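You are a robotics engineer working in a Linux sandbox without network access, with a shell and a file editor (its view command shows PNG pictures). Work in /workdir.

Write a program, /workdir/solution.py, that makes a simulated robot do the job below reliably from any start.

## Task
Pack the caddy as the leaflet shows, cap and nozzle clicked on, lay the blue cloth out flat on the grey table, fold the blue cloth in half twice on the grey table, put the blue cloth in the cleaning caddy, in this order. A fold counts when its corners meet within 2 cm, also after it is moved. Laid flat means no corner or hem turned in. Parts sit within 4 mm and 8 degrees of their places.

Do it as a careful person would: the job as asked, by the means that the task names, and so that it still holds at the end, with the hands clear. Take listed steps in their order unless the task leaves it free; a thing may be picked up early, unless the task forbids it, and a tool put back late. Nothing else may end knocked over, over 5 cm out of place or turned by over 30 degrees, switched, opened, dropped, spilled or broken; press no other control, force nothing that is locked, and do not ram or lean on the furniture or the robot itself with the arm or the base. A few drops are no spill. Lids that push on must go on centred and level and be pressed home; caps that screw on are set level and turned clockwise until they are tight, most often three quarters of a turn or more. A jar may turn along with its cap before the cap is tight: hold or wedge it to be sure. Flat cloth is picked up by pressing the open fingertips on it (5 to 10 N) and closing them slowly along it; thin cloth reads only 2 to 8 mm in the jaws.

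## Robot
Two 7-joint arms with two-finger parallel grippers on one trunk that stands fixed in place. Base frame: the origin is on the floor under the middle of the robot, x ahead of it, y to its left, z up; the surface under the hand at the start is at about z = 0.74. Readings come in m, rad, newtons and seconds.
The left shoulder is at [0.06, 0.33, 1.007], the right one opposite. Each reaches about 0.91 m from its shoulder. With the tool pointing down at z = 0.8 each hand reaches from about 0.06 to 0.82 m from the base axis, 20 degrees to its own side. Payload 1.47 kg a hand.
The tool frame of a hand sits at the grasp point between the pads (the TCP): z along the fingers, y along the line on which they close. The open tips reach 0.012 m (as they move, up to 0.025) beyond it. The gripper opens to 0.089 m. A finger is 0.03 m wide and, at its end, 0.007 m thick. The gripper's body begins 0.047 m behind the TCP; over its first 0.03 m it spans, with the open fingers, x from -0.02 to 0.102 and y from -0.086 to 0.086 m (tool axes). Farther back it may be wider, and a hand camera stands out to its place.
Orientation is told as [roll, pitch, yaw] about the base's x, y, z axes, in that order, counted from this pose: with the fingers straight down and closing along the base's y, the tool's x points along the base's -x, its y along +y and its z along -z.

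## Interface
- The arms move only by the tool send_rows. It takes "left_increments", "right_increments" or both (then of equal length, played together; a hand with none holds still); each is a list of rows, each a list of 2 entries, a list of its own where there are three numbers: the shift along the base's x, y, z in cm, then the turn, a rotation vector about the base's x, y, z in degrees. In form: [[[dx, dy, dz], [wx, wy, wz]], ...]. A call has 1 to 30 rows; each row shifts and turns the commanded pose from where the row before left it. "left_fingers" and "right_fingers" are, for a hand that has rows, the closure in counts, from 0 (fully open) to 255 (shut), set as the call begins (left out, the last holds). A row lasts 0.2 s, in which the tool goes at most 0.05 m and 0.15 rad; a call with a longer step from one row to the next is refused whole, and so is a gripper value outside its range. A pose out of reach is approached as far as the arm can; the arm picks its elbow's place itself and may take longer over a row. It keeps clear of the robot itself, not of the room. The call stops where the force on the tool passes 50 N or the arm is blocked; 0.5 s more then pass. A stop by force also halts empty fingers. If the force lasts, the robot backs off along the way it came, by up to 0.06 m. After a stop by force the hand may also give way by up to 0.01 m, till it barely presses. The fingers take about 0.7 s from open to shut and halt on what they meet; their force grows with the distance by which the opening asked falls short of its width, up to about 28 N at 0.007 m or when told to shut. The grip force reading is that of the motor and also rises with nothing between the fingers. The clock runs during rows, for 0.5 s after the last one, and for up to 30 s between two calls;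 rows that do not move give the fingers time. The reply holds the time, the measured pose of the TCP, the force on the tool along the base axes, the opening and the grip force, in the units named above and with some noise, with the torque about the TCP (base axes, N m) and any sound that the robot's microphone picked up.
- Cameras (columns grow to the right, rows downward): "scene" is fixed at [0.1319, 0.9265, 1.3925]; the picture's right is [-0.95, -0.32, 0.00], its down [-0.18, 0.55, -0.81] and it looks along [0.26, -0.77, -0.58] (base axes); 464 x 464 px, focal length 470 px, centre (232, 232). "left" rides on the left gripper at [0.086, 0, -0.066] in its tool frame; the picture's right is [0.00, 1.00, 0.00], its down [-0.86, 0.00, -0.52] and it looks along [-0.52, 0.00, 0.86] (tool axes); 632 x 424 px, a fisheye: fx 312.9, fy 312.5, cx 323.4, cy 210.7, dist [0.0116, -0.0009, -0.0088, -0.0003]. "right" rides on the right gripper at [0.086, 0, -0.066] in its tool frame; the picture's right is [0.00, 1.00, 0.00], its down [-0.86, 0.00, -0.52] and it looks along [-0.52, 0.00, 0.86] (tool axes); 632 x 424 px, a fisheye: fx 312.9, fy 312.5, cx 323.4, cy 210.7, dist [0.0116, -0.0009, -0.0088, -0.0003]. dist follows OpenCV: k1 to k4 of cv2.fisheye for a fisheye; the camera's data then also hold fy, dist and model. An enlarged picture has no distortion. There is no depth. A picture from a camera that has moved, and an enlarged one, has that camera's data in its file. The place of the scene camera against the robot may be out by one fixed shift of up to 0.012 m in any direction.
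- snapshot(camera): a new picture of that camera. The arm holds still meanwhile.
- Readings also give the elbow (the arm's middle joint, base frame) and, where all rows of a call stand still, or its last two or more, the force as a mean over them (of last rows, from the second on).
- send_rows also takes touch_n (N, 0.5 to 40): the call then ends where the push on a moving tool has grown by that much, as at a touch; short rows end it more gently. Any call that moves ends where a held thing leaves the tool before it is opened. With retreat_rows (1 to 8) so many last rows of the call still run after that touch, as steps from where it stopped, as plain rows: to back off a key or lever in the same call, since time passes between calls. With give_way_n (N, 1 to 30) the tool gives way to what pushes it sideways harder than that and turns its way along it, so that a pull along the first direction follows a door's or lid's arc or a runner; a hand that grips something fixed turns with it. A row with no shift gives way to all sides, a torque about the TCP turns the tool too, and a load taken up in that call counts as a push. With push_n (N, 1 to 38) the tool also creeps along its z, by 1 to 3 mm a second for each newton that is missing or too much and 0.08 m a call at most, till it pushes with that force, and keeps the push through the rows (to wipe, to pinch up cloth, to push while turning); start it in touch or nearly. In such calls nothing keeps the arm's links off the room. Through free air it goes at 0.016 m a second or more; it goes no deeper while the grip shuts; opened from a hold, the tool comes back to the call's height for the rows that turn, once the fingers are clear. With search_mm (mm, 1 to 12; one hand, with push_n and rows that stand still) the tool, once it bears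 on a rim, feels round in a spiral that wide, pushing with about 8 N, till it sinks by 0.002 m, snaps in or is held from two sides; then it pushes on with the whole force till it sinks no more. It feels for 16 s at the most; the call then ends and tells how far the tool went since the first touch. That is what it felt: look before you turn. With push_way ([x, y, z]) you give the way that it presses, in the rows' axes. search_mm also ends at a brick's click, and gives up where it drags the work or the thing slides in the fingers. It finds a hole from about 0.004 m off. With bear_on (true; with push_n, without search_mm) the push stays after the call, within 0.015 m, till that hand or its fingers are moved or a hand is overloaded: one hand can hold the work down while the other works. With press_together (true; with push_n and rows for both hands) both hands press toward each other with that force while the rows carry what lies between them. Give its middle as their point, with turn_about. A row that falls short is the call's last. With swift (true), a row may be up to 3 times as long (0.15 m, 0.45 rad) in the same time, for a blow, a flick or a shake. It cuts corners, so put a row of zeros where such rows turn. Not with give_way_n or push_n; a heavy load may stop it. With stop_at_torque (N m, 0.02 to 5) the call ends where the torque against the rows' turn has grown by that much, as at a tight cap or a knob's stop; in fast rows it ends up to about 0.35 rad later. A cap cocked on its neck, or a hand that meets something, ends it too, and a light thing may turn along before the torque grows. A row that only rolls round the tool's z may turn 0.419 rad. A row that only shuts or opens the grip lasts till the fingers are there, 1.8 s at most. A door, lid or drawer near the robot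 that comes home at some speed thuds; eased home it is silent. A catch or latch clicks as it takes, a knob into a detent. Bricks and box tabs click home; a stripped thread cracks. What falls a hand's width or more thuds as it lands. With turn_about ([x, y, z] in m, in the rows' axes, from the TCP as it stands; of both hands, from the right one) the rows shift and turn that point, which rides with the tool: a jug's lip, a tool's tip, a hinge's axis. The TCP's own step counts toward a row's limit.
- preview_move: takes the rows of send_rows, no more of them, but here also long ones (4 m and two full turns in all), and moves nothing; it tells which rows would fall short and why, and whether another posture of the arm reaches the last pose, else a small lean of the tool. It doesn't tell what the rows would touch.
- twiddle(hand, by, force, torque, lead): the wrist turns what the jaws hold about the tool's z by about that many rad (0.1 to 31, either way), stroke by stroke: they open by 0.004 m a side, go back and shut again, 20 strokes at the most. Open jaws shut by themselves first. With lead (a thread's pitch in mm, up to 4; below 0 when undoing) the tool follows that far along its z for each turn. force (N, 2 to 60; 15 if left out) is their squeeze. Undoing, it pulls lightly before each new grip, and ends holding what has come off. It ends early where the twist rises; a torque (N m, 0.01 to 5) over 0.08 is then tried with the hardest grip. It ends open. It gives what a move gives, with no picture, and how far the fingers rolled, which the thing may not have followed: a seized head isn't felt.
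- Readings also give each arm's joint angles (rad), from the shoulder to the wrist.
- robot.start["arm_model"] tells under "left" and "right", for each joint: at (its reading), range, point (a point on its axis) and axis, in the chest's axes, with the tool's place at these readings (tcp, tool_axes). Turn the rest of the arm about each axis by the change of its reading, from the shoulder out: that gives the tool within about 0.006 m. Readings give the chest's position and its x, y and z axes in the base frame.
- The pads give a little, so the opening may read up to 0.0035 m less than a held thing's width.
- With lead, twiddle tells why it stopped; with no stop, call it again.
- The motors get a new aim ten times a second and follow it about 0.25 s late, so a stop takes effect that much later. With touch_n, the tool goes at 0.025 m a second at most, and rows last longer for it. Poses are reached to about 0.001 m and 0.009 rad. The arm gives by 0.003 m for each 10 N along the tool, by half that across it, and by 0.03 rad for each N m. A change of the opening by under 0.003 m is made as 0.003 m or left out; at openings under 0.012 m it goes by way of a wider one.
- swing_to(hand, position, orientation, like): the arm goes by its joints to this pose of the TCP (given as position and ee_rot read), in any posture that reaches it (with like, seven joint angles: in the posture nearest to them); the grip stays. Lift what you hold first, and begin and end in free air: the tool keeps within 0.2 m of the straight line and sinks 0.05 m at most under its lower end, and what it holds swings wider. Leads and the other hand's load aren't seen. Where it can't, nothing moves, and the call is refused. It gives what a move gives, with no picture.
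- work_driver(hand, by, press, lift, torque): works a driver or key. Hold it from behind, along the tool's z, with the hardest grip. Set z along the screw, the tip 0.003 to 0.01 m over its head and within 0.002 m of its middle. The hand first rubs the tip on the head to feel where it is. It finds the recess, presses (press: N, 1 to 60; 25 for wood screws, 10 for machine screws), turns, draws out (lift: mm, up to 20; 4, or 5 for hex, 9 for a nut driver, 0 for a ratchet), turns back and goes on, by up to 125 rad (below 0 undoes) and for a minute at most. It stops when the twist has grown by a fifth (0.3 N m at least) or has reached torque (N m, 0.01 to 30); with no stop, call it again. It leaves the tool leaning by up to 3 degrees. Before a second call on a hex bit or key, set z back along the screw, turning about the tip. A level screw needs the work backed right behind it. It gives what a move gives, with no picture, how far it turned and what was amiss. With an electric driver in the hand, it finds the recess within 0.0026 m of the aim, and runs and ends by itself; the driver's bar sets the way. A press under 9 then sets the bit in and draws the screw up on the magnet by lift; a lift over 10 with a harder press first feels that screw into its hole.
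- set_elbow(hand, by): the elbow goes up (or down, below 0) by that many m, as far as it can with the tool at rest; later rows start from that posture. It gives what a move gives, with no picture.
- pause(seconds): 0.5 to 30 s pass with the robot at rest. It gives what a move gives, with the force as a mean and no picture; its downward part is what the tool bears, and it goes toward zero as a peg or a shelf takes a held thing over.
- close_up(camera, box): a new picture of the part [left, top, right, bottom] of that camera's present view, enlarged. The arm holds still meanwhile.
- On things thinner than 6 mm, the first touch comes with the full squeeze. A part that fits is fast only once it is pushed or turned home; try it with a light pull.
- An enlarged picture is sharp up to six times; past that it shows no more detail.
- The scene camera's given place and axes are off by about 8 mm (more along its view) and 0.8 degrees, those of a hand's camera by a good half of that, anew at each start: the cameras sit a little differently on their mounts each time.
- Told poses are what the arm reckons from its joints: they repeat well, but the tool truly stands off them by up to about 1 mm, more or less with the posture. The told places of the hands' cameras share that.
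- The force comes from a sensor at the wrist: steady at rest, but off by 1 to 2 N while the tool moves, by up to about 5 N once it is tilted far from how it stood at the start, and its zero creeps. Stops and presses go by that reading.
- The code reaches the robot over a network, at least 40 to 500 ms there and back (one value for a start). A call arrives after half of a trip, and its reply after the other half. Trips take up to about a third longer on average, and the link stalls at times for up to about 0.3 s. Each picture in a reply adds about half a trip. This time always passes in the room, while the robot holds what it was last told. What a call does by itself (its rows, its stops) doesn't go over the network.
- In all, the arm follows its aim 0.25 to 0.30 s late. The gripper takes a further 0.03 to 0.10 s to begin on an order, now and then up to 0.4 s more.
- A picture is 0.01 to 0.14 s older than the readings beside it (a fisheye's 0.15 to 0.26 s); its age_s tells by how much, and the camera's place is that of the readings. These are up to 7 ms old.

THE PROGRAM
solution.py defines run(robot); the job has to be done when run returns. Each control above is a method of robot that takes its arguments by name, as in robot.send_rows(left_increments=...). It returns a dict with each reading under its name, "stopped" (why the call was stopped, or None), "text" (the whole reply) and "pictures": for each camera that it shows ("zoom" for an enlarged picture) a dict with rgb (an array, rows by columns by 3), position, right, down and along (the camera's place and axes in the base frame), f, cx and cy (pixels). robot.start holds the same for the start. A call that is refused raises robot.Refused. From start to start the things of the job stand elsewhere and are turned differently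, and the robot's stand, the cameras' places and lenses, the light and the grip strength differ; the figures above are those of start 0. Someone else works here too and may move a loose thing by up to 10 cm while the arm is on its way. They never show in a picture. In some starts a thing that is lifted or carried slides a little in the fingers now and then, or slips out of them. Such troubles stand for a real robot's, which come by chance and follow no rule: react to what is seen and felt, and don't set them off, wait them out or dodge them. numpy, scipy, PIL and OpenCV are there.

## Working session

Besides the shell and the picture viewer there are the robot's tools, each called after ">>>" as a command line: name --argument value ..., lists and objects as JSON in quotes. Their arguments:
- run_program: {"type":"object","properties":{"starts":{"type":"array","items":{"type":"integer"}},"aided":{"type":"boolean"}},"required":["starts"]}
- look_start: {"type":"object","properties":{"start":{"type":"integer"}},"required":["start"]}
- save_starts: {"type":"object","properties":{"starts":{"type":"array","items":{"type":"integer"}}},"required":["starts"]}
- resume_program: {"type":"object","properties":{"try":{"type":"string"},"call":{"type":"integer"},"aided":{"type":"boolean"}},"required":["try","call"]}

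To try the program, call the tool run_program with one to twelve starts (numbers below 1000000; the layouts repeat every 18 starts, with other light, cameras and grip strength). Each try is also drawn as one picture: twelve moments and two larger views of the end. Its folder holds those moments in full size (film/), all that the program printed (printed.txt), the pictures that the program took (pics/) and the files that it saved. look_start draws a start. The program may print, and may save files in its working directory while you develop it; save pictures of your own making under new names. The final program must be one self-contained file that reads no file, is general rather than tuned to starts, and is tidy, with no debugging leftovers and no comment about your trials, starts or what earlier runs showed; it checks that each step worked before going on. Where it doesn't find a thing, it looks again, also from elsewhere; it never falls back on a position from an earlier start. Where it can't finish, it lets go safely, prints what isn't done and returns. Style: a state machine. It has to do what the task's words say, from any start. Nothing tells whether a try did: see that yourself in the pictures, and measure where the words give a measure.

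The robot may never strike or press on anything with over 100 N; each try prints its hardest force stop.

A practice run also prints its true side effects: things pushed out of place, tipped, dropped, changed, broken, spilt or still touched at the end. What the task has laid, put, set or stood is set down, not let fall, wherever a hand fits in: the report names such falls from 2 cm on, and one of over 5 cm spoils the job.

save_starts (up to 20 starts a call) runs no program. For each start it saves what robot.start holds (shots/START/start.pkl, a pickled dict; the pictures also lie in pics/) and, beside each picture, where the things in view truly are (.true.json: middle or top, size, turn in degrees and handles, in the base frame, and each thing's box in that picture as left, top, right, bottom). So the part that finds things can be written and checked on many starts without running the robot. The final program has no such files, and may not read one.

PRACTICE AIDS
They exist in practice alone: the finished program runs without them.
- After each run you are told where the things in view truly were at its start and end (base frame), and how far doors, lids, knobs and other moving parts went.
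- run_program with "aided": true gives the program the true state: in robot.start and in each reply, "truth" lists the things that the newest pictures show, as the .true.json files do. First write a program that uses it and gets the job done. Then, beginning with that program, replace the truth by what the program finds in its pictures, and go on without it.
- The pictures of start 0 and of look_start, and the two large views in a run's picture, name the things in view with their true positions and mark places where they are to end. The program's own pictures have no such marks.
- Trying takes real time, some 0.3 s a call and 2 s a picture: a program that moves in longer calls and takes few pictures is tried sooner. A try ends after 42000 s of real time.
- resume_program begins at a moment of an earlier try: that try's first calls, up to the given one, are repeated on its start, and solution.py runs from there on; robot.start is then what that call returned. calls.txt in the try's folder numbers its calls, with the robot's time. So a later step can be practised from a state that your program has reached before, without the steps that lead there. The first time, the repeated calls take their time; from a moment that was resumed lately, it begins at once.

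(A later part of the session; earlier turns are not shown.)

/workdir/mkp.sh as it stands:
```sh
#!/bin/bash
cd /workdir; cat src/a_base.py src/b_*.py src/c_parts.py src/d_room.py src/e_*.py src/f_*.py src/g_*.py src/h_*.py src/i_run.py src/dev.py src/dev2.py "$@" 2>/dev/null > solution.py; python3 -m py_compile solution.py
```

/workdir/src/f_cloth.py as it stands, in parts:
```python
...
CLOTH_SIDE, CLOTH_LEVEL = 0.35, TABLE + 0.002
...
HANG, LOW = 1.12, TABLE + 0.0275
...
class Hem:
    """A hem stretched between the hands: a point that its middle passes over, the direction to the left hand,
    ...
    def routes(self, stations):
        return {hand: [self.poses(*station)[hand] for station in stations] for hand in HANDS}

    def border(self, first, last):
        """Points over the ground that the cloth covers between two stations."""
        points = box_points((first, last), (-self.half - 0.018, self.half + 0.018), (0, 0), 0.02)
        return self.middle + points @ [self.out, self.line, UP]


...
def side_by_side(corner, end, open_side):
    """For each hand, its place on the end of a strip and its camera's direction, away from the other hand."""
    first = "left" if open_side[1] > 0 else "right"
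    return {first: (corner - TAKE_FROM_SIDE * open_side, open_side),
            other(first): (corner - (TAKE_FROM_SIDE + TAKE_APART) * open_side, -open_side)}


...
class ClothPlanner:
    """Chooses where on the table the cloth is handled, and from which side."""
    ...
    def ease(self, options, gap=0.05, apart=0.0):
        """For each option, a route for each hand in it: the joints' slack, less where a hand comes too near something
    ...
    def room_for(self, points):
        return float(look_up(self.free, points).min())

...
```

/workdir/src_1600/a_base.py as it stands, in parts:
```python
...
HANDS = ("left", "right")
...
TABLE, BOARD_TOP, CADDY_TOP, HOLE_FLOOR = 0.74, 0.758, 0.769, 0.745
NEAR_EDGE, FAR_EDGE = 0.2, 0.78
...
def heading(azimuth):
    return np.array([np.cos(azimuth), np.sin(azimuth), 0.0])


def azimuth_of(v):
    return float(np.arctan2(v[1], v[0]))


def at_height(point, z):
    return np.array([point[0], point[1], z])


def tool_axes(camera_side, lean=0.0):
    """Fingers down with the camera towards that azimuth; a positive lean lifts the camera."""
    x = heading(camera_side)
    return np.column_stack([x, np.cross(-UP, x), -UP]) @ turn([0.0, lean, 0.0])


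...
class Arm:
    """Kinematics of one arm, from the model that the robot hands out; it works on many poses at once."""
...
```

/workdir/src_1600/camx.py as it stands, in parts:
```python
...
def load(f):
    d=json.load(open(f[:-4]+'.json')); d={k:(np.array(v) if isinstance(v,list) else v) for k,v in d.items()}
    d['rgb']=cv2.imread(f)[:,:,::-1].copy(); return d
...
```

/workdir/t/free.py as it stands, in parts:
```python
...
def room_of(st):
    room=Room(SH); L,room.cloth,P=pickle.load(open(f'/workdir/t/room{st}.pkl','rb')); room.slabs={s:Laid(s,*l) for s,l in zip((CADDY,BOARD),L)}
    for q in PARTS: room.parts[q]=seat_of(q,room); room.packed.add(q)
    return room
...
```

View /workdir/v/a.png

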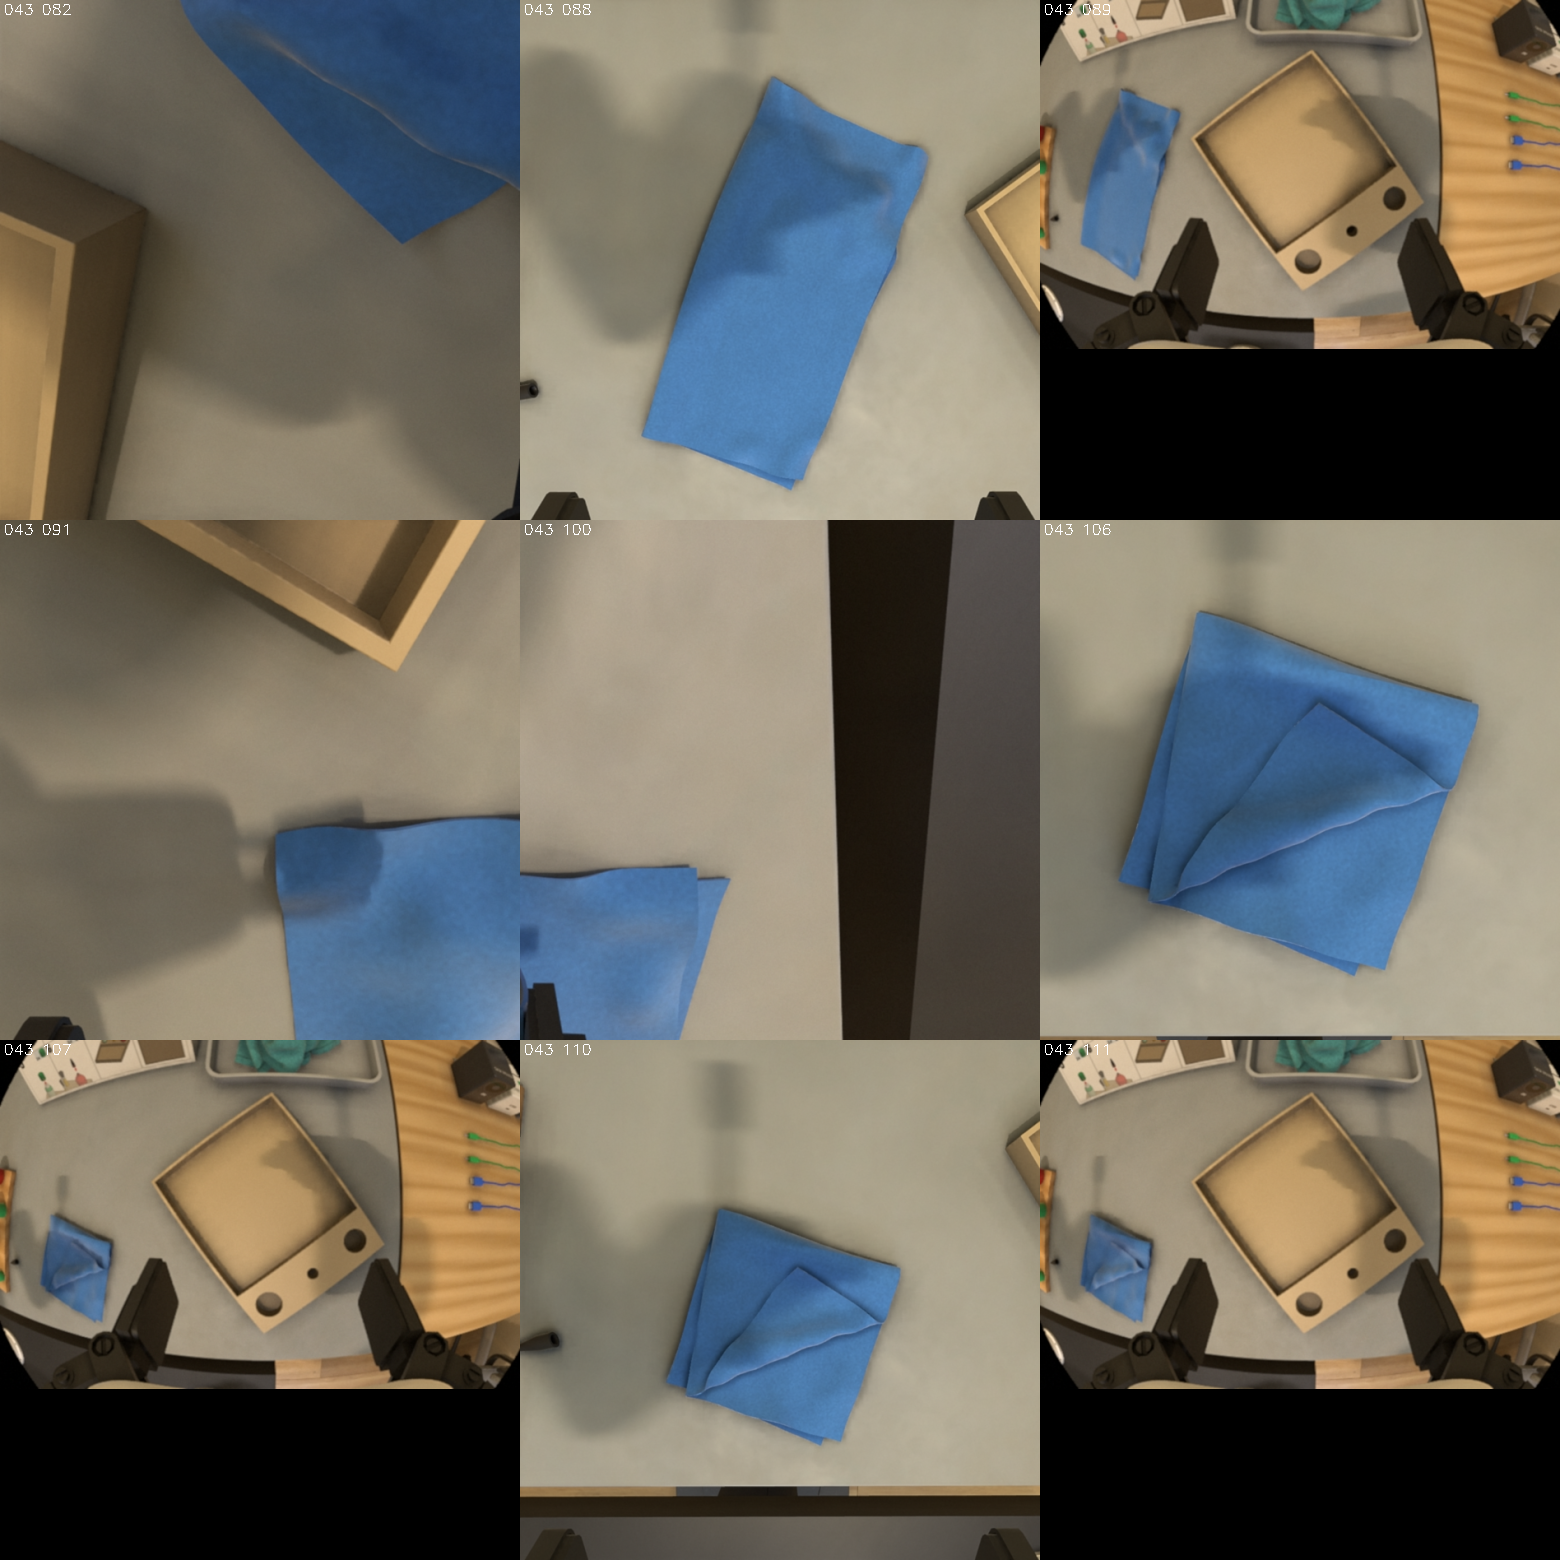

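```bash
cd /workdir; cat > t/hg.py <<'EOF'
import pickle,sys,numpy as np
for run in sys.argv[1:]:
    C=pickle.load(open(f'/workdir/runs/{run}/calls.pkl','rb'))
    for n,name,k,r,_ in C:
        if name!='send_rows' or 'left_position' not in r: continue
        z=r['left_position'][2]; g=(r['left_finger_gap'],r['right_finger_gap'])
        t=[t for t in r.get('truth',[]) if t['name']=='blue cloth' and 'own_corners' in t]
        if z>1.1 and max(g)<.012 and t:
            c=np.array(t[0]['own_corners']); L,R=np.array(r['left_position']),np.array(r['right_position'])
            line=(L-R)*[1,1,0]; line/=np.linalg.norm(line); out=np.cross([0,0,1],line); m=(L+R)/2
            print(run,n,len(k.get('left_increments',[])),'z %.3f half %d'%(z,500*np.linalg.norm(L-R)),' '.join('C%d(%d,%d,%d)'%(i,1000*(p-m)@line,1000*(p-m)@out,1000*(p[2]-.74)) for i,p in enumerate(c) if p[2]<.9))
EOF
python t/hg.py 043_start3 041_start3 042_start3 034_start{0,1,2,3,5,7,9,10,13}
```

```text
043_start3 10 24 z 1.120 half 149 C1(-153,-20,53) C2(180,32,43)
043_start3 11 2 z 1.121 half 149 C1(-155,-18,53) C2(182,15,41)
041_start3 10 24 z 1.121 half 142 C1(-158,-6,37) C2(191,22,41)
041_start3 11 2 z 1.120 half 142 C1(-160,-4,37) C2(190,0,39)
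042_start3 14 24 z 1.121 half 156 C1(-162,-8,37) C2(182,38,37)
042_start3 15 2 z 1.121 half 156 C1(-164,0,37) C2(184,26,36)
034_start0 27 20 z 1.115 half 89 C0(128,-9,24) C1(-101,23,39)
034_start0 28 2 z 1.118 half 124 C0(171,-38,30) C1(-110,8,37)
034_start0 53 14 z 1.113 half 135 C0(184,-18,31) C1(-149,-16,33)
034_start0 54 1 z 1.118 half 159 C0(182,5,32) C1(-152,-1,36)
034_start0 66 24 z 1.120 half 151 C2(-190,-21,36) C3(157,29,38)
034_start0 67 2 z 1.121 half 151 C2(-190,-6,35) C3(160,20,38)
034_start1 44 14 z 1.115 half 136 C0(186,-17,34) C1(-127,30,39)
034_start1 45 1 z 1.119 half 164 C0(185,-1,34) C1(-148,8,41)
034_start1 57 24 z 1.122 half 153 C2(-184,-23,36) C3(163,12,39)
034_start1 58 2 z 1.121 half 154 C2(-187,-12,36) C3(162,12,37)
034_start2 27 20 z 1.115 half 97 C0(147,6,28) C1(-96,47,43)
034_start2 28 2 z 1.117 half 135 C0(190,-18,30) C1(-125,19,39)
034_start2 42 16 z 1.114 half 135 C0(-192,13,31) C3(132,62,35)
034_start2 43 1 z 1.118 half 159 C0(-186,5,32) C3(163,17,33)
034_start2 55 24 z 1.120 half 156 C1(-164,-5,37) C2(186,33,37)
034_start2 56 2 z 1.120 half 156 C1(-164,-7,37) C2(186,10,34)
034_start3 27 20 z 1.115 half 84 C0(134,-33,32) C1(-87,12,36)
034_start3 28 2 z 1.117 half 123 C0(190,-38,36) C1(-113,10,36)
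034_start3 42 20 z 1.114 half 136 C0(-189,-12,31) C3(134,73,42)
034_start3 43 1 z 1.118 half 157 C0(-184,6,31) C3(161,21,37)
034_start3 55 24 z 1.120 half 155 C1(-164,-24,53) C2(172,33,39)
034_start3 56 2 z 1.120 half 155 C1(-164,-16,53) C2(173,8,37)
034_start5 22 14 z 1.114 half 137 C0(188,0,29) C1(-143,-8,36)
034_start5 23 1 z 1.118 half 158 C0(184,11,30) C1(-152,9,38)
034_start5 35 24 z 1.122 half 153 C2(-189,-6,37) C3(161,34,39)
034_start5 36 2 z 1.121 half 153 C2(-190,-3,37) C3(162,7,37)
034_start7 22 20 z 1.114 half 136 C0(183,6,28) C1(-145,0,38)
034_start7 23 1 z 1.117 half 153 C0(184,12,30) C1(-152,-1,39)
034_start7 35 24 z 1.121 half 151 C2(-186,-14,37) C3(157,19,37)
034_start7 36 2 z 1.121 half 151 C2(-187,-7,36) C3(155,-11,37)
034_start9 22 20 z 1.115 half 136 C0(188,24,32) C1(-142,24,36)
034_start9 23 1 z 1.119 half 159 C0(184,5,32) C1(-144,13,37)
034_start9 35 24 z 1.121 half 150 C2(-186,-24,35) C3(161,30,39)
034_start9 36 2 z 1.121 half 151 C2(-189,-13,35) C3(161,20,38)
034_start10 27 14 z 1.115 half 135 C0(178,29,30) C1(-142,24,39)
034_start10 28 1 z 1.118 half 158 C0(182,17,31) C1(-146,12,37)
034_start10 40 24 z 1.122 half 151 C2(-190,-6,37) C3(152,22,39)
034_start10 41 2 z 1.121 half 151 C2(-191,6,37) C3(153,5,37)
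034_start13 38 20 z 1.116 half 136 C0(181,20,32) C1(-143,21,33)
034_start13 39 1 z 1.119 half 162 C0(178,16,32) C1(-152,16,34)
034_start13 56 18 z 1.116 half 136 C0(168,-106,48) C3(-139,13,31)
034_start13 57 1 z 1.119 half 157 C0(184,-31,35) C3(-163,-9,33)
034_start13 69 24 z 1.122 half 157 C0(206,22,38) C3(-121,30,31)
034_start13 70 2 z 1.122 half 157 C0(207,3,38) C3(-122,29,31)
```

```bash
cd /workdir; for s in 0 1 2 3 5 7 9 10 13; do echo "== $s $(sed -n '/ FIRST_FOLD/,/CHECK_FIRST_FOLD/p' runs/034_start$s/log.txt | grep -E 'pinch|square|strip|CLOSE_FIRST' | head -6 | sed -E 's/ real=[0-9]+//; s/, /,/g; s/ +/ /g; s/#[0-9]+//; s/t=.*open//' | tr '\n' '|')"; done; cat t/free.py t/st3.py | head -60
```

```text
== 0  strip [ 0.4549 -0.0138 0.74 ] turn 75| pinch left C0[0 0] s0.13 | pinch right C1[1 2] s0.47 |  0.56 top 96 C [[304,59,81],[629,-27,82],[614,-157,1],[277,-60,17]]| square C3[-5 -4] s-0.98 | square C2[-3 4] s0.64 |
== 1  strip [0.4699 0.0144 0.74 ] turn 75| pinch left C0[0 0] s0.06 | pinch right C1[ 0 -1] s-0.07 |  0.56 top 96 C [[314,90,81],[643,2,81],[630,-122,1],[293,-36,8]]| square C3[-4 -2] s0.79 | square C2[-1 3] s0.73 |
== 2  strip [ 0.4549 -0.0039 0.74 ] turn 75| pinch left C3[1 2] s0.53 | pinch right C0[0 1] s0.12 |  0.56 top 97 C [[632,-19,80],[589,-138,9],[254,-48,5],[306,69,98]]| square C2[2 1] s0.51 | square C1[ 0 -3] s0.39 |
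== 3  strip [ 0.4698 -0.0323 0.74 ] turn 72| pinch left C3[-2 6] s-0.53 | pinch right C0[-1 1] s0.27 |  0.52 top 96 C [[637,-53,80],[605,-120,10],[275,-61,5],[338,45,97]]| square C2[-1 -1] s0.75 | square C1[ 2 -5] s0.54 |
== 5  strip [0.4699 0.0087 0.74 ] turn 75| pinch left C0[0 1] s0.36 | pinch right C1[0 2] s0.12 |  0.56 top 96 C [[317,82,80],[645,-4,81],[631,-132,3],[293,-43,8]]| square C3[-5 -3] s0.57 | square C2[-3 1] s0.59 |
== 7  strip [0.4699 0.01 0.74 ] turn 75| pinch left C0[1 0] s0.48 | pinch right C1[0 1] s0.12 |  0.56 top 95 C [[315,84,81],[643,-2,81],[627,-129,1],[298,-38,5]]| square C3[-12 -3] s-1.94 | square C2[-4 1] s0.59 |
== 9  strip [0.4549 0.0361 0.74 ] turn 78| pinch left C0[0 0] s0.32 | pinch right C1[0 1] s0.28 |  0.56 top 96 C [[298,103,80],[627,33,81],[624,-97,1],[283,-22,19]]| square C3[-6 -8] s-1.30 | square C2[-2 2] s0.78 |
== 10  strip [ 0.4549 -0.0027 0.74 ] turn 75| pinch left C0[0 0] s0.25 | pinch right C1[0 2] s0.39 |  0.56 top 97 C [[303,72,81],[628,-15,82],[614,-144,4],[286,-53,1]]| square C3[-10 -3] s-2.14 | square C2[-1 -1] s0.90 |
== 13  strip [ 0.4549 -0.0006 0.74 ] turn 75| pinch left C1[0 2] s-0.22 | pinch right C2[ 1 -1] s-0.18 |  0.60 top 96 C [[234,-28,1],[297,76,80],[629,-13,81],[564,-139,19]]| square C0[2 2] s0.89 | square C3[ 3 -9] s-0.88 |
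exec(open('/workdir/t/ld.py').read())
SH=np.array([[.06,.33,1],[.06,-.33,1]])
def truths(s):
    T={}
    for f in glob.glob(f'/workdir/shots/{s}/pics/*.true.json'):
        d=json.load(open(f)); d=d if isinstance(d,list) else d.get('things',d)
        for t in d:
            if isinstance(t,dict) and 'centre' in t: T[t['name']]=t
    return T
def room_of(st):
    room=Room(SH); L,room.cloth,P=pickle.load(open(f'/workdir/t/room{st}.pkl','rb')); room.slabs={s:Laid(s,*l) for s,l in zip((CADDY,BOARD),L)}
    for q in PARTS: room.parts[q]=seat_of(q,room); room.packed.add(q)
    return room
if __name__=='__main__':
  ims=[]
  for st in range(18):
    room=room_of(st); T=truths(st); im=np.zeros(GRID.shape[:2],np.float32)
    if st==0: print([(n,t['centre'],t['size'],t['yaw']) for n,t in T.items() if 'size' in t and n not in PN])
    for s,l in room.slabs.items(): paint(im,l.place(s.outline),1)
    for n,t in T.items():
        if 'size' in t and n not in PN and n not in('cleaning caddy','parts board') and t['centre'][2]>.74 and t['centre'][0]>.55 and max(t['size'][:2])<.7:
            paint(im,Laid(None,np.array(t['centre']),np.radians(t['yaw'])).place(Slab.corners(-t['size'][0]/2,-t['size'][1]/2,t['size'][0]/2,t['size'][1]/2)),1)
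    im[GRID[...,0]<.2]=1; im[GRID[...,0]>.8]=1; D_=CELL*cv2.distanceTransform(np.uint8(im==0),cv2.DIST_L2,5)
    sq=box_points((-.175,.175),(-.175,.175),(0,0),.025); sq=sq[np.abs(sq).max(1)>.17]; out=[]
    cs=np.array([(x,y,0) for x in np.arange(.38,.58,.005) for y in np.arange(-.2,.25,.005)])
    for yaw in range(-40,50,10):
        cl=look_up(D_,cs[:,None]+sq@turn(np.radians(yaw)*UP).T).min(1); k=(np.minimum(cl,.04)-.02*np.linalg.norm(cs-[.45,0,0],axis=1)).argmax(); out.append((min(cl[k],.04)-.0001*abs(yaw),cl[k],yaw,cs[k]))
    b=max(out,key=lambda o:o[0]); z=out[4]; print(st,'yaw0 cl %.0f at %s | best yaw %d cl %.0f at %s'%(1000*z[1],z[3][:2].round(2),b[2],1000*b[1],b[3][:2].round(2)))
    v=np.uint8(np.dstack([200-im*120]*3)); 
    for q in PARTS: cv2.circle(v,tuple(np.int32(to_cells(room.parts[q].centre))),8,(0,0,255),-1)
    v[room.cloth]=(255,170,120)
    cv2.polylines(v,[np.int32(to_cells(Laid(None,b[3],np.radians(b[2])).place(Slab.corners(-.175,-.175,.175,.175))))],True,(255,0,0),2)
    v=np.ascontiguousarray(v[140:620,100:380].transpose(1,0,2)[::-1,::-1]); ims.append(label(cv2.resize(v,None,fx=.75,fy=.75,interpolation=cv2.INTER_AREA),st))
  tile(ims,4)
__name__='x'; exec(open('/workdir/t/free.py').read())
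class B: pass
b=B(); S=pickle.load(open('/workdir/shots/0/start.pkl','rb')); b.arms={h:Arm(S,h) for h in HANDS}
for st in range(18):
    room=room_of(st); pl=ClothPlanner(b,room); r,way=pl.stowing(); R=r[0][1]
    print(st,int(np.degrees(azimuth_of(way))),'tilt %d'%np.degrees(np.arcsin(R[2,0])),'%.2f'%pl.ease([{'right':r}],.03)[0],end=' | ')
# any caddy pose
print(); rng=np.random.default_rng(0); bad=[]
for k in range(150):
    room=room_of(0); room.lay(Laid(CADDY,np.array([rng.uniform(.36,.55),rng.uniform(-.58,-.25),.769]),rng.uniform(-np.pi,np.pi))); pl=ClothPlanner(b,room); r,way=pl.stowing(); e=pl.ease([{'right':r}],.03)[0]
    if e<.05: bad.append((room.slabs[CADDY].centre[:2].round(2).tolist(),int(np.degrees(room.slabs[CADDY].yaw)),round(float(e),2)))
print(len(bad),bad)
```

```bash
cd /workdir; cat > t/sp1.py <<'EOF'
__name__='x'; exec(open('/workdir/t/free.py').read())
class B: pass
b=B(); S=pickle.load(open('/workdir/shots/0/start.pkl','rb')); b.arms={h:Arm(S,h) for h in HANDS}
def halving(R): return [(R+.005,1.125),(R,1.09),(-.05,1.066),(-.12,1.03),(-.2,.915),(-.16,.885),(-.12,.845)]
for st in range(18):
    room=room_of(st); pl=ClothPlanner(b,room); out=[]
    for R in (.03,.06,.09):
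        hems=[]
        for x,y,turned in product(np.arange(.41,.48,.015),np.arange(-.12,.181,.015),np.radians(range(66,85,3))):
            o=-heading(turned); hems.append(Hem(np.array([x,y,TABLE])+CLOTH_SIDE/4*o,heading(turned+np.pi/2),o))
        exits=np.array([h.middle+(NEAR_EDGE-h.middle[0])/h.line[0]*h.line for h in hems])
        rooms=np.array([pl.room_for(np.r_[h.border(-.2,R-.01),np.linspace(p,p-.19*h.out,10)]) for h,p in zip(hems,exits)])
        merits=8*np.minimum(rooms,.03)-5*np.maximum(-.04-exits[:,1],0)
        best=np.argsort(-merits,kind='stable')[:max((merits>.12).sum(),30)]; hems=[hems[i] for i in best]
        H_=halving(R)
        a=pl.ease([h.routes(H_[:1]+H_[2::2]+[(.01,.81)]) for h in hems],apart=.15)
        q=pl.ease([{hand:[(at_height(place+al*h.line,z),tool_axes(azimuth_of(cam))) for al,z in((-.18,LOW),(0,.89),(.19,LOW+.01))] for hand,(place,cam) in side_by_side(h.middle,h.line,h.out).items()} for h in hems])
        k=np.argmax(np.minimum(a,q)+merits[best]); h=hems[k]; c=h.middle-.0875*h.out
        out.append('R%d (%d,%d,%d) room %d e %.2f %.2f'%(1000*R,1000*c[0],1000*c[1],np.degrees(azimuth_of(-h.out)),1000*rooms[best][k],a[k],q[k]))
    print(st,' | '.join(out))
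EOF
./mkp.sh; head -12 t/ld.py; time python t/sp1.py
```

```text
import sys,glob,json,pickle,os,time
for _f in sorted(glob.glob('/workdir/src/[a-f]_*.py')):
    if 'old' not in _f: exec(compile(open(_f).read(),_f,'exec'))
np.set_printoptions(precision=4,suppress=True,linewidth=200)
def shots(run):
    calls=[]; last=None
    for c in pickle.load(open(f'/workdir/runs/{run}/calls.pkl','rb')):
        if 'left_position' in c[3]: last=c[3]
        if c[1] in('snapshot','close_up'): calls.append((c[0],c[1],c[2],{**(last or {}),**c[3]}))
    files=[f for f in sorted(glob.glob(f'/workdir/runs/{run}/pics/*.png'),key=lambda f:int(os.path.basename(f).split('_')[0])) if not os.path.basename(f).startswith('000_')]
    out=[]
    for c,f in zip(calls,files):
0 R30 (440,-15,75) room 19 e 0.20 0.19 | R60 (440,-30,72) room 20 e 0.14 0.15 | R90 (440,-45,69) room 21 e 0.07 0.10
1 R30 (470,15,75) room 37 e 0.25 0.22 | R60 (425,60,81) room 44 e 0.19 0.19 | R90 (440,75,78) room 29 e 0.17 0.15
2 R30 (470,15,75) room 54 e 0.25 0.22 | R60 (470,30,75) room 39 e 0.21 0.20 | R90 (470,15,72) room 30 e 0.18 0.15
3 R30 (470,15,75) room 56 e 0.25 0.22 | R60 (470,30,75) room 41 e 0.21 0.20 | R90 (470,15,72) room 48 e 0.18 0.15
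4 R30 (440,60,81) room 50 e 0.22 0.22 | R60 (440,75,78) room 34 e 0.17 0.15 | R90 (425,104,78) room 31 e 0.06 0.08
5 R30 (470,15,75) room 57 e 0.25 0.22 | R60 (470,30,75) room 43 e 0.21 0.20 | R90 (440,60,78) room 38 e 0.18 0.17
6 R30 (470,15,75) room 43 e 0.25 0.22 | R60 (470,30,75) room 28 e 0.21 0.20 | R90 (470,15,72) room 37 e 0.18 0.15
7 R30 (470,15,75) room 62 e 0.25 0.22 | R60 (470,30,75) room 62 e 0.21 0.20 | R90 (470,44,75) room 62 e 0.18 0.18
8 R30 (470,15,75) room 47 e 0.25 0.22 | R60 (470,30,75) room 32 e 0.21 0.20 | R90 (425,44,78) room 23 e 0.15 0.15
9 R30 (470,15,75) room 62 e 0.25 0.22 | R60 (470,30,75) room 62 e 0.21 0.20 | R90 (470,44,75) room 51 e 0.18 0.18
10 R30 (470,15,75) room 62 e 0.25 0.22 | R60 (470,30,75) room 62 e 0.21 0.20 | R90 (470,44,75) room 62 e 0.18 0.18
11 R30 (470,15,75) room 56 e 0.25 0.22 | R60 (470,30,75) room 43 e 0.21 0.20 | R90 (470,44,75) room 31 e 0.18 0.18
12 R30 (470,15,75) room 62 e 0.25 0.22 | R60 (470,30,75) room 62 e 0.21 0.20 | R90 (470,44,75) room 62 e 0.18 0.18
13 R30 (470,15,75) room 41 e 0.25 0.22 | R60 (470,30,75) room 26 e 0.21 0.20 | R90 (410,60,81) room 24 e 0.12 0.15
14 R30 (440,60,81) room 54 e 0.22 0.22 | R60 (440,75,78) room 32 e 0.17 0.15 | R90 (425,90,84) room 28 e 0.08 0.13
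15 R30 (470,15,75) room 57 e 0.25 0.22 | R60 (470,30,75) room 42 e 0.21 0.20 | R90 (440,60,78) room 30 e 0.18 0.17
16 R30 (470,15,75) room 62 e 0.25 0.22 | R60 (470,30,75) room 62 e 0.21 0.20 | R90 (470,44,75) room 62 e 0.18 0.18
17 R30 (470,15,75) room 52 e 0.25 0.22 | R60 (470,30,75) room 37 e 0.21 0.20 | R90 (470,15,72) room 39 e 0.18 0.15
real	0m28.686s
user	0m28.466s
sys	0m0.340s
```

```bash
cd /workdir; for s in 034_start{0,1,2,3,5,7,9,10,13} 04{0,1,2,3}_start3; do grep -A4 -E 'CHECK_FIRST_FOLD' runs/$s/log.txt | grep -E "MISS|quad" | head -2 | sed -E 's/.*open [0-9.]+ //; s/ +/ /g; s/\[.--.*//; s/\[.C.*//' | tr '\n' ' '; echo $s; done;  for s in 034_start{0,1,2,3,5,7,9,10,13} 043_start3; do grep -A4 -E 'CHECK_SECOND_FOLD' runs/$s/log.txt | grep -E "CHECK_SEC|quad" | head -2 | sed -E 's/.*open [0-9.]+ //; s/ +/ /g; s/\[.--.*//; s/\[.C.*//; s/\[\[.*//' | tr '\n' ' '; echo $s; done; grep -h "holds" runs/034_start{0,1,2,5,7,9,10,13}/log.txt | grep "'l'.*'r'" | tr -d " '" | tr '\n' ' '
```

```text
top 23 MISS 16 11 [ 3 11 12] [ 9 -6 -2]  quad len [166 358 179 350] dents [2 4 1 6] tips [2 6 3 8]  034_start0
top 9 MISS 6 6 [ 6 0 -1] [ 3 -5 -2]  quad len [178 352 174 358] dents [0 1 0 3] tips [5 0 2 4]  034_start1
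top 16 MISS 6 16 [1 6 0] [ -5 -11 -11]  quad len [174 356 181 359] dents [5 2 2 7] tips [6 7 3 9]  034_start2
top 24 MISS 8 32 [1 8 0] [-27 -9 -15]  quad len [180 343 172 364] dents [ 1 25 3 2] tips [ 6 4 29 5]  034_start3
top 9 MISS 7 8 [ 7 0 -1] [ 7 -4 -2]  quad len [177 356 175 357] dents [0 1 1 2] tips [5 1 2 3]  034_start5
top 9 MISS 9 8 [ 9 -2 -2] [ 8 -2 -2]  quad len [175 357 177 357] dents [1 1 2 3] tips [5 2 1 3]  034_start7
top 10 MISS 4 11 [ 4 0 -1] [ 9 -6 -2]  quad len [176 357 175 357] dents [0 1 2 2] tips [4 1 2 3]  034_start9
top 18 MISS 9 9 [2 9 0] [ 1 -9 -2]  quad len [180 351 173 356] dents [1 3 3 7] tips [10 3 6 7]  034_start10
top 17 MISS 18 12 [ 4 18 1] [-13 0 0]  quad len [177 363 177 357] dents [6 2 2 4] tips [7 6 3 7]  034_start13
top 18 MISS 48 53 [-46 -12 9] [-30 44 -2]  quad len [182 388 178 357] dents [ 0 27 1 3] tips [ 4 28 21 6]  040_start3
041_start3
042_start3
top 22 MISS 43 17 [-8 43 1] [-13 12 -2]  quad len [181 351 170 354] dents [1 9 2 7] tips [ 8 11 10 10]  043_start3
top 20 SPREAD xy 12 3d 18   quad len [182 185 182 182] dents [1 2 5 3] tips [5 1 5 1]  034_start0
top 19 SPREAD xy 8 3d 11   quad len [178 180 178 179] dents [0 0 2 0] tips [2 1 2 3]  034_start1
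top 23 SPREAD xy 17 3d 26   quad len [178 186 180 176] dents [1 6 4 2] tips [3 7 5 2]  034_start2
top 29 SPREAD xy 34 3d 36   quad len [175 179 203 194] dents [ 1 17 10 2] tips [ 1 16 11 13]  034_start3
top 19 SPREAD xy 8 3d 13   quad len [179 179 184 178] dents [0 3 1 1] tips [2 4 3 2]  034_start5
top 19 SPREAD xy 10 3d 16   quad len [179 180 182 178] dents [1 1 1 2] tips [3 2 3 2]  034_start7
top 20 SPREAD xy 9 3d 18   quad len [179 183 181 180] dents [0 1 6 2] tips [3 1 6 3]  034_start9
top 24 SPREAD xy 13 3d 17   quad len [178 182 177 179] dents [1 3 3 2] tips [3 3 5 1]  034_start10
top 24 SPREAD xy 25 3d 26   quad len [178 182 183 183] dents [5 6 0 1] tips [4 6 6 2]  034_start13
top 24 C   quad len [177 184 183 183] dents [2 9 1 1] tips [ 1 4 10 4]  043_start3
holds[(l,6.8,0.7666),(r,5.1,0.7665)] holds[(l,7.2,0.7663),(r,7.2,0.7668)] holds[(l,10.3,0.7666),(r,6.9,0.7669)] holds[(l,8.0,0.7665),(r,7.6,0.7669)] holds[(l,8.4,0.7664),(r,6.5,0.7673)] holds[(l,8.3,0.7665),(r,6.8,0.7668)] holds[(l,7.5,0.7663),(r,6.8,0.7673)] holds[(l,7.5,0.7663),(r,5.4,0.7671)] 
```

```bash
cd /workdir; cat src/b_sight.py; sed -n '/^def spot_slab/,/^def [a-z_]*(.*\n/p' src/c_parts.py | head -80
```

```text
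# ---------------------------------------------------------------- the cameras

class View:
    """A picture with the geometry of the camera that took it; the grey table reads 1 in each colour."""

    def __init__(self, picture, tool=None, mount=np.zeros(6), grey=np.ones(3), gap=FULL_GAP):
        self.rgb = cv2.GaussianBlur(np.float32(picture["rgb"]), (0, 0), 0.7) / np.float32(grey)
        self.origin = np.array(picture["position"], float)
        self.axes = np.array([picture["right"], picture["down"], picture["along"]], float)
        self.centre = np.array([picture["cx"], picture["cy"]], float)
        self.focal = np.array([picture["f"], picture.get("fy", picture["f"])], float)
        self.fisheye = np.array(picture["dist"], float) if picture.get("model") == "fisheye" else None
        self.size = np.array(self.rgb.shape[1::-1])
        self.tool, self.gap = tool, gap
        if tool is not None:
            self.origin = self.origin + tool[1] @ mount[:3]
            self.axes = self.axes @ turn(tool[1] @ mount[3:]).T

    def bend(self, theta):
        return theta * np.polyval(np.r_[self.fisheye[::-1], 1.0], theta ** 2)

    def pixels(self, points):
        q = (np.asarray(points, float) - self.origin) @ self.axes.T
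        if self.fisheye is None:
            flat = q[..., :2] / np.maximum(q[..., 2:], 1e-3)
        else:
            radius = np.maximum(np.linalg.norm(q[..., :2], axis=-1, keepdims=True), 1e-9)
            flat = q[..., :2] / radius * self.bend(np.minimum(np.arctan2(radius, q[..., 2:]), 1.45))
        return self.centre + self.focal * flat

    def rays(self, pixels):
        flat = (np.asarray(pixels, float) - self.centre) / self.focal
        if self.fisheye is not None:
            radius = np.maximum(np.linalg.norm(flat, axis=-1, keepdims=True), 1e-9)
            theta = radius.copy()
            for _ in range(4):
                theta += radius - self.bend(theta)
            flat = flat / radius * np.tan(np.minimum(theta, 1.5))
        return unit(np.concatenate([flat, np.ones_like(flat[..., :1])], axis=-1) @ self.axes)

    def on_level(self, pixels, z):
        rays = self.rays(pixels)
        return self.origin + rays * ((z - self.origin[2]) / np.minimum(rays[..., 2:], -1e-3))

    def sample(self, image, points):
        """The image's values where the points appear; not a number outside the picture."""
        pixels = np.float32(self.pixels(points))
        grid = pixels.reshape(-1, pixels.shape[-2], 2)
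        values = cv2.remap(np.float32(image), grid[..., 0], grid[..., 1], cv2.INTER_LINEAR,
                           borderMode=cv2.BORDER_CONSTANT, borderValue=[np.nan] * 4)
        return values.reshape(pixels.shape[:-1] + image.shape[2:])

    def grain(self, point):
        """The width of a pixel at that point."""
        return float(np.linalg.norm(point - self.origin) / self.focal[0])

    @cached_property
    def hsv(self):
        return cv2.cvtColor(self.rgb, cv2.COLOR_RGB2HSV)

    def coloured(self, name):
        hue, saturation, value = cv2.split(self.hsv)
        metre = self.focal[0] / max(self.origin[2] - 0.8, 0.08)
        if name == "dark":
            around = cv2.morphologyEx(value, cv2.MORPH_CLOSE, np.ones((int(0.035 * metre),) * 2))
            limit = 0.52 * np.minimum(around, 1.15 * np.median(value[self.on_table | (value > 0.5)]))
            return (value < limit) & (saturation * value < 0.09) & self.on_table
        if name == "white":
            around = cv2.morphologyEx(value, cv2.MORPH_OPEN, np.ones((int(0.04 * metre),) * 2))
            warm = (hue > 15) & (hue < 65) & (saturation > 0.08) & (value > 0.6)
            return (saturation < 0.24) & (warm | (value > 1.2 * np.maximum(around, 0.85)))
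        (low, high), (pale, strong) = COLOURS[name]
        return ((hue - low) % 360 < high - low) & (saturation > pale) & (saturation < strong) & (value > 0.15)

    @cached_property
    def on_table(self):
        """Where the picture looks at the part of the table that the job is done on."""
        coarse = np.dstack(np.meshgrid(*(np.arange(1.5, length, 4) for length in self.size)))
        x, y, _ = cv2.split(cv2.resize(np.float32(self.on_level(coarse, TABLE)), tuple(self.size)))
        return (x > NEAR_EDGE + 0.002) & (x < FAR_EDGE) & (np.abs(y) < 0.72)

    @cached_property
    def fingers(self):
        """Where the hand's own fingers and body stand in the picture."""
        mask = np.zeros(self.rgb.shape[:2], np.uint8)
        if self.tool is None:
            return mask > 0
        tip, inner = tip_length(self.gap), self.gap / 2
        boxes = [((inner, inner + 0.009), (tip - 0.042, tip)), ((inner, inner + 0.036), (tip - 0.075, tip - 0.04))]
        for side, (ys, zs) in product((-1, 1), boxes):
            corners = np.array(list(product((-0.016, 0.016), side * np.array(ys), zs)))
            pixels = self.pixels(self.tool[0] + corners @ self.tool[1].T)
            cv2.fillConvexPoly(mask, cv2.convexHull(np.int32(np.clip(pixels, -5000, 5000))), 1)
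        return mask > 0


COLOURS = {"green": ((105, 158), (0.17, 1.1)), "red": ((-12, 14), (0.5, 1.1)), "blue": ((203, 235), (0.3, 1.1)),
           "tan": ((27, 46), (0.2, 0.44)), "wood": ((22, 64), (0.3, 0.75)), "yellow": ((37, 52), (0.72, 1.1))}


def table_grey(view):
    """The colour that the bare table has in a picture taken from above it."""
    rgb = view.rgb[40:260, 120:-120].reshape(-1, 3)
    plain = rgb[(rgb.min(1) > 0.74 * rgb.max(1)) & (rgb.max(1) > 60)]
    chroma = plain / plain.sum(1, keepdims=True)
    off = np.linalg.norm(chroma - np.median(chroma, 0), axis=1)
    return np.median(plain[off <= np.median(off)], 0)


def across_view(view, points, tangents, outward):
    """Normals of edges as the camera sees them, to the side of outward."""
    normals = unit(np.cross(tangents, points - view.origin))
    return normals * np.sign((normals * outward).sum(-1, keepdims=True))


def edge_offsets(view, image, points, normals, reach):
    """How far along each normal the image falls most steeply, and by how much over three pixels."""
    grain = view.grain(points.mean(0))
    count = int(np.clip(2 * reach / grain, 8, 60))
    steps = np.linspace(-reach, reach, count + 1)
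    probes = points[:, None] + steps[:, None] * normals[:, None]
    half = max(1.5 * grain, reach / count) * normals[:, None]
    fall = np.nan_to_num(view.sample(image, probes - half) - view.sample(image, probes + half))
    best = (fall * (1 - 0.4 * (steps / reach) ** 2)).argmax(1)
    rows, inner = np.arange(len(points)), np.clip(best, 1, count - 1)
    before, peak, after = fall[rows, inner - 1], fall[rows, inner], fall[rows, inner + 1]
    fine = np.clip((before - after) / np.minimum(2 * (before - 2 * peak + after), -1e-6), -1, 1)
    return steps[inner] + fine * (steps[1] - steps[0]), np.where(best == inner, peak, 0.0)


def edge_equations(view, image, points, normals, pivot, reach, contrast=0.06):
    """Linear equations for the shift and turn that take a model's edges onto the picture's."""
    offsets, fall = edge_offsets(view, image, points, normals, reach)
    rays = unit(points + offsets[:, None] * normals - view.origin)
    planes = unit(normals - (normals * rays).sum(1, keepdims=True) * rays)
    rows = np.c_[planes, np.cross(points - pivot, planes)]
    return rows, ((view.origin - points) * planes).sum(1), np.clip(fall / contrast - 1, 0, 1)


def robust_solution(rows, misses, trust, scale, prior_rows, prior_misses):
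    """Least squares that sets far misses aside; the priors are in units of their own spread."""
    step = np.zeros(rows.shape[1])
    for width in (4, 2, 1, 1, 1):
        weights = trust / (1 + ((misses - rows @ step) / (width * scale)) ** 2) ** 2 / (3 * scale) ** 2
        step = np.linalg.solve(rows.T @ (weights[:, None] * rows) + prior_rows.T @ prior_rows,
                               rows.T @ (weights * misses) + prior_rows.T @ prior_misses)
    return step, float((trust * (np.abs(misses - rows @ step) < 2 * scale)).mean())


def finger_edges():
    """Points on the open fingers' outline in the tool frame, with the edges' directions and outsides."""
    edges = [((15, 51.7, -3), (15, 51.7, 8), (0, 1, 0)), ((15, 52.8, -26), (15, 52.8, -8), (0, 1, 0)),
             ((15, 47, 11.1), (15, 50.2, 11.1), (0, 0, 1)), ((-11, 44.35, 11.7), (9, 44.35, 11.7), (0, 0, 1)),
             ((-15.1, 44.35, -18), (-15.1, 44.35, 7), (-1, 0, 0))]
    rows = np.concatenate([np.c_[np.linspace(a, b, 10) / 1000, [np.subtract(b, a)] * 10, [n] * 10]
                           for a, b, n in edges])
    return np.split(np.r_[rows, rows * np.tile([1, -1, 1], 3)], 3, axis=1)


def rough_mount(view):
    """The camera's shift on its mount, from where the dark fingers stand in a whole picture."""
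    p, R = view.tool
    points, tangents, outward = (a[::2] @ R.T for a in finger_edges())
    band = 0.0012 * across_view(view, p + points, tangents, outward)
    light = np.minimum(view.rgb.max(2), 0.6)
    shifts = np.array(list(product(np.arange(-0.018, 0.0181, 0.0015), repeat=3)))
    places = p + points - (shifts @ R.T)[:, None]
    contrast = np.nan_to_num(view.sample(light, places + band) - view.sample(light, places - band))
    return np.r_[shifts[np.minimum(contrast, 0.25).sum(1).argmax()], np.zeros(3)]


def fine_mount(pictures, tool, mount, grey):
    """The camera's shift and turn on its mount, from enlarged pictures of the open fingers."""
    p, R = tool
    points, tangents, outward = (a @ R.T for a in finger_edges())
    spread, blur, met = np.r_[[0.02] * 3, [0.007] * 3, 0.0001], 0.0, 0.0
    for reach in (0.003, 0.002, 0.001, 0.0006, 0.0005):
        parts = []
        for picture in pictures:
            view = View(picture, tool, mount, grey)
            normals = across_view(view, p + points, tangents, outward)
            parts.append(edge_equations(view, -view.rgb.max(2), p + points, normals, view.origin, reach))
        rows, misses, trust = (np.concatenate(column) for column in zip(*parts))
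        rows = np.c_[-rows[:, :3] @ R, -rows[:, 3:] @ R, np.ones(len(rows))]
        step, met = robust_solution(rows, misses - blur, trust, reach / 8, np.diag(1 / spread),
                                    -np.r_[mount, blur] / spread)
        mount, blur = mount + step[:6], blur + step[6]
    return mount, met * len(pictures)


class Cameras:
    """The two hand cameras, with what has been learnt about how they sit and what colour they give."""

    def __init__(self, body):
        self.body, self.mounts, self.greys, self.lenses = body, {}, {}, {}

    def calibrate(self, hand):
        """Needs open fingers over the table; gives the whole view that it began with."""
        picture, tool = self.picture(hand), self.body.pose(hand)
        grey = table_grey(View(picture))
        mount = rough_mount(View(picture, tool, grey=grey))
        self.lenses[hand] = View(picture, tool, mount, grey)
        fingers = np.split(tool[0] + finger_edges()[0] @ tool[1].T, 2)
        mount, met = fine_mount([self.picture(hand, finger, 0.004) for finger in fingers], tool, mount, grey)
        self.mounts[hand], self.greys[hand], self.lenses[hand] = mount, grey, View(picture, tool, mount, grey)
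        return self.lenses[hand], met

    def picture(self, hand, points=None, margin=0.0):
        """The whole picture, or an enlarged one of those points with a margin round them."""
        if points is not None:
            lens, (p, R) = self.lenses[hand], self.body.pose(hand)
            points = lens.tool[0] + (np.reshape(points, (-1, 3)) - p) @ R @ lens.tool[1].T
            pixels = np.clip(lens.pixels(points), 0, lens.size)
            half = max(np.ptp(pixels, axis=0).max() / 2 + margin / lens.grain(points.mean(0)), 45)
            if half < lens.size[1] / 2:
                middle = np.clip((pixels.min(0) + pixels.max(0)) / 2, half, lens.size - half)
                box = [int(edge) for edge in np.r_[middle - half, middle - half] + [0, 0, int(2 * half), int(2 * half)]]
                return self.body.call("close_up", camera=hand, box=box)["pictures"]["zoom"]
        return self.body.call("snapshot", camera=hand)["pictures"][hand]

    def look(self, hand, points=None, margin=0.02):
        return View(self.picture(hand, points, margin), self.body.pose(hand), self.mounts[hand], self.greys[hand],
                    self.body.gap(hand))
def spot_slab(slab, view, room):
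    """A slab's rough place: its edges are tried at every turn round the patch that best fills its outline."""
    cell = 0.004
    grid = np.dstack([*np.meshgrid(np.arange(0.0, 1.0, cell), np.arange(-0.95, 0.75, cell)), np.zeros((425, 250))])
    grid += slab.top * UP
    wood = np.nan_to_num(view.sample(view.coloured(slab.colour) & ~view.fingers, grid))
    for laid in (laid for known, laid in room.slabs.items() if known is not slab):
        wood[(np.abs(laid.own(grid)) < laid.slab.outline[2] + 0.01)[..., :2].all(-1)] = 0
    filled = 0.0
    for yaw in np.arange(18) * np.pi / 18:
        corners = Laid(slab, np.zeros(3), yaw).place(slab.outline)[:, :2] / cell + 55
        inside = cv2.fillConvexPoly(np.zeros((111, 111), np.float32), np.int32(corners), 1)
        filled = np.maximum(filled, cv2.filter2D(wood, -1, 2 * inside - cv2.dilate(inside, np.ones((19, 19)))))
    filled[(grid[..., 0] < NEAR_EDGE) | (grid[..., 0] > FAR_EDGE) | (np.abs(grid[..., 1]) > 0.62)] = 0
    image = view.sample(wood_image(view), grid)
    slopes = [np.clip(np.nan_to_num(cv2.Sobel(image, cv2.CV_32F, *order)), -0.8, 0.8) for order in ((1, 0), (0, 1))]
    shifts = np.array(list(product(range(-11, 12), repeat=2)))
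    best = Laid(slab, grid[0, 0], 0.0, 0.0)
    while best.score < 0.5 and filled.max() > 0.1 * inside.sum():
        seed = grid[np.unravel_index(filled.argmax(), filled.shape)]
        filled[np.linalg.norm(grid - seed, axis=-1) < 0.2] = 0
        for yaw in np.arange(180) * np.pi / 90:
            cells = np.rint((Laid(slab, seed, yaw).place(slab.edge_points) - grid[0, 0])[:, :2] / cell).astype(int)
            columns, rows = np.clip(cells + shifts[:, None], 0, np.array(image.shape[::-1]) - 1).transpose(2, 0, 1)
            normals = slab.edge_outward @ turn(yaw * UP).T
            scores = -(slopes[0][rows, columns] * normals[:, 0] + slopes[1][rows, columns] * normals[:, 1]).mean(1)
            if scores.max() > best.score:
                best = Laid(slab, seed + np.r_[shifts[scores.argmax()] * cell, 0], yaw, scores.max())
    return best


def fit_slab(laid, view, hidden):
    """Moves a slab onto its edges; the score is the share of those in view that are met."""
    slab, image = laid.slab, wood_image(view)
    for reach in (0.005, 0.004, 0.0025, 0.0015, 0.001):
        reach = max(reach, 2 * view.grain(laid.centre))
        shown = view.sample(hidden | view.fingers, laid.place(slab.edge_points)) < 0.5
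        if shown.sum() < 12:
            return replace(laid, score=0.0)
        points, outward = laid.place(slab.edge_points[shown]), slab.edge_outward[shown] @ turn(laid.yaw * UP).T
        normals = across_view(view, points, np.cross(UP, outward), outward)
        rows, misses, trust = edge_equations(view, image, points, normals, laid.centre, reach, 0.03)
        spread = np.array([0.01, 0.01, 0.0003, 0.05])
        step, met = robust_solution(rows[:, [0, 1, 2, 5]], misses, trust, reach / 5, np.diag(1 / spread),
                                    np.array([0, 0, slab.top - laid.centre[2], 0]) / spread)
        laid = Laid(slab, laid.centre + step[:3], laid.yaw + step[3], met)
    return laid
```

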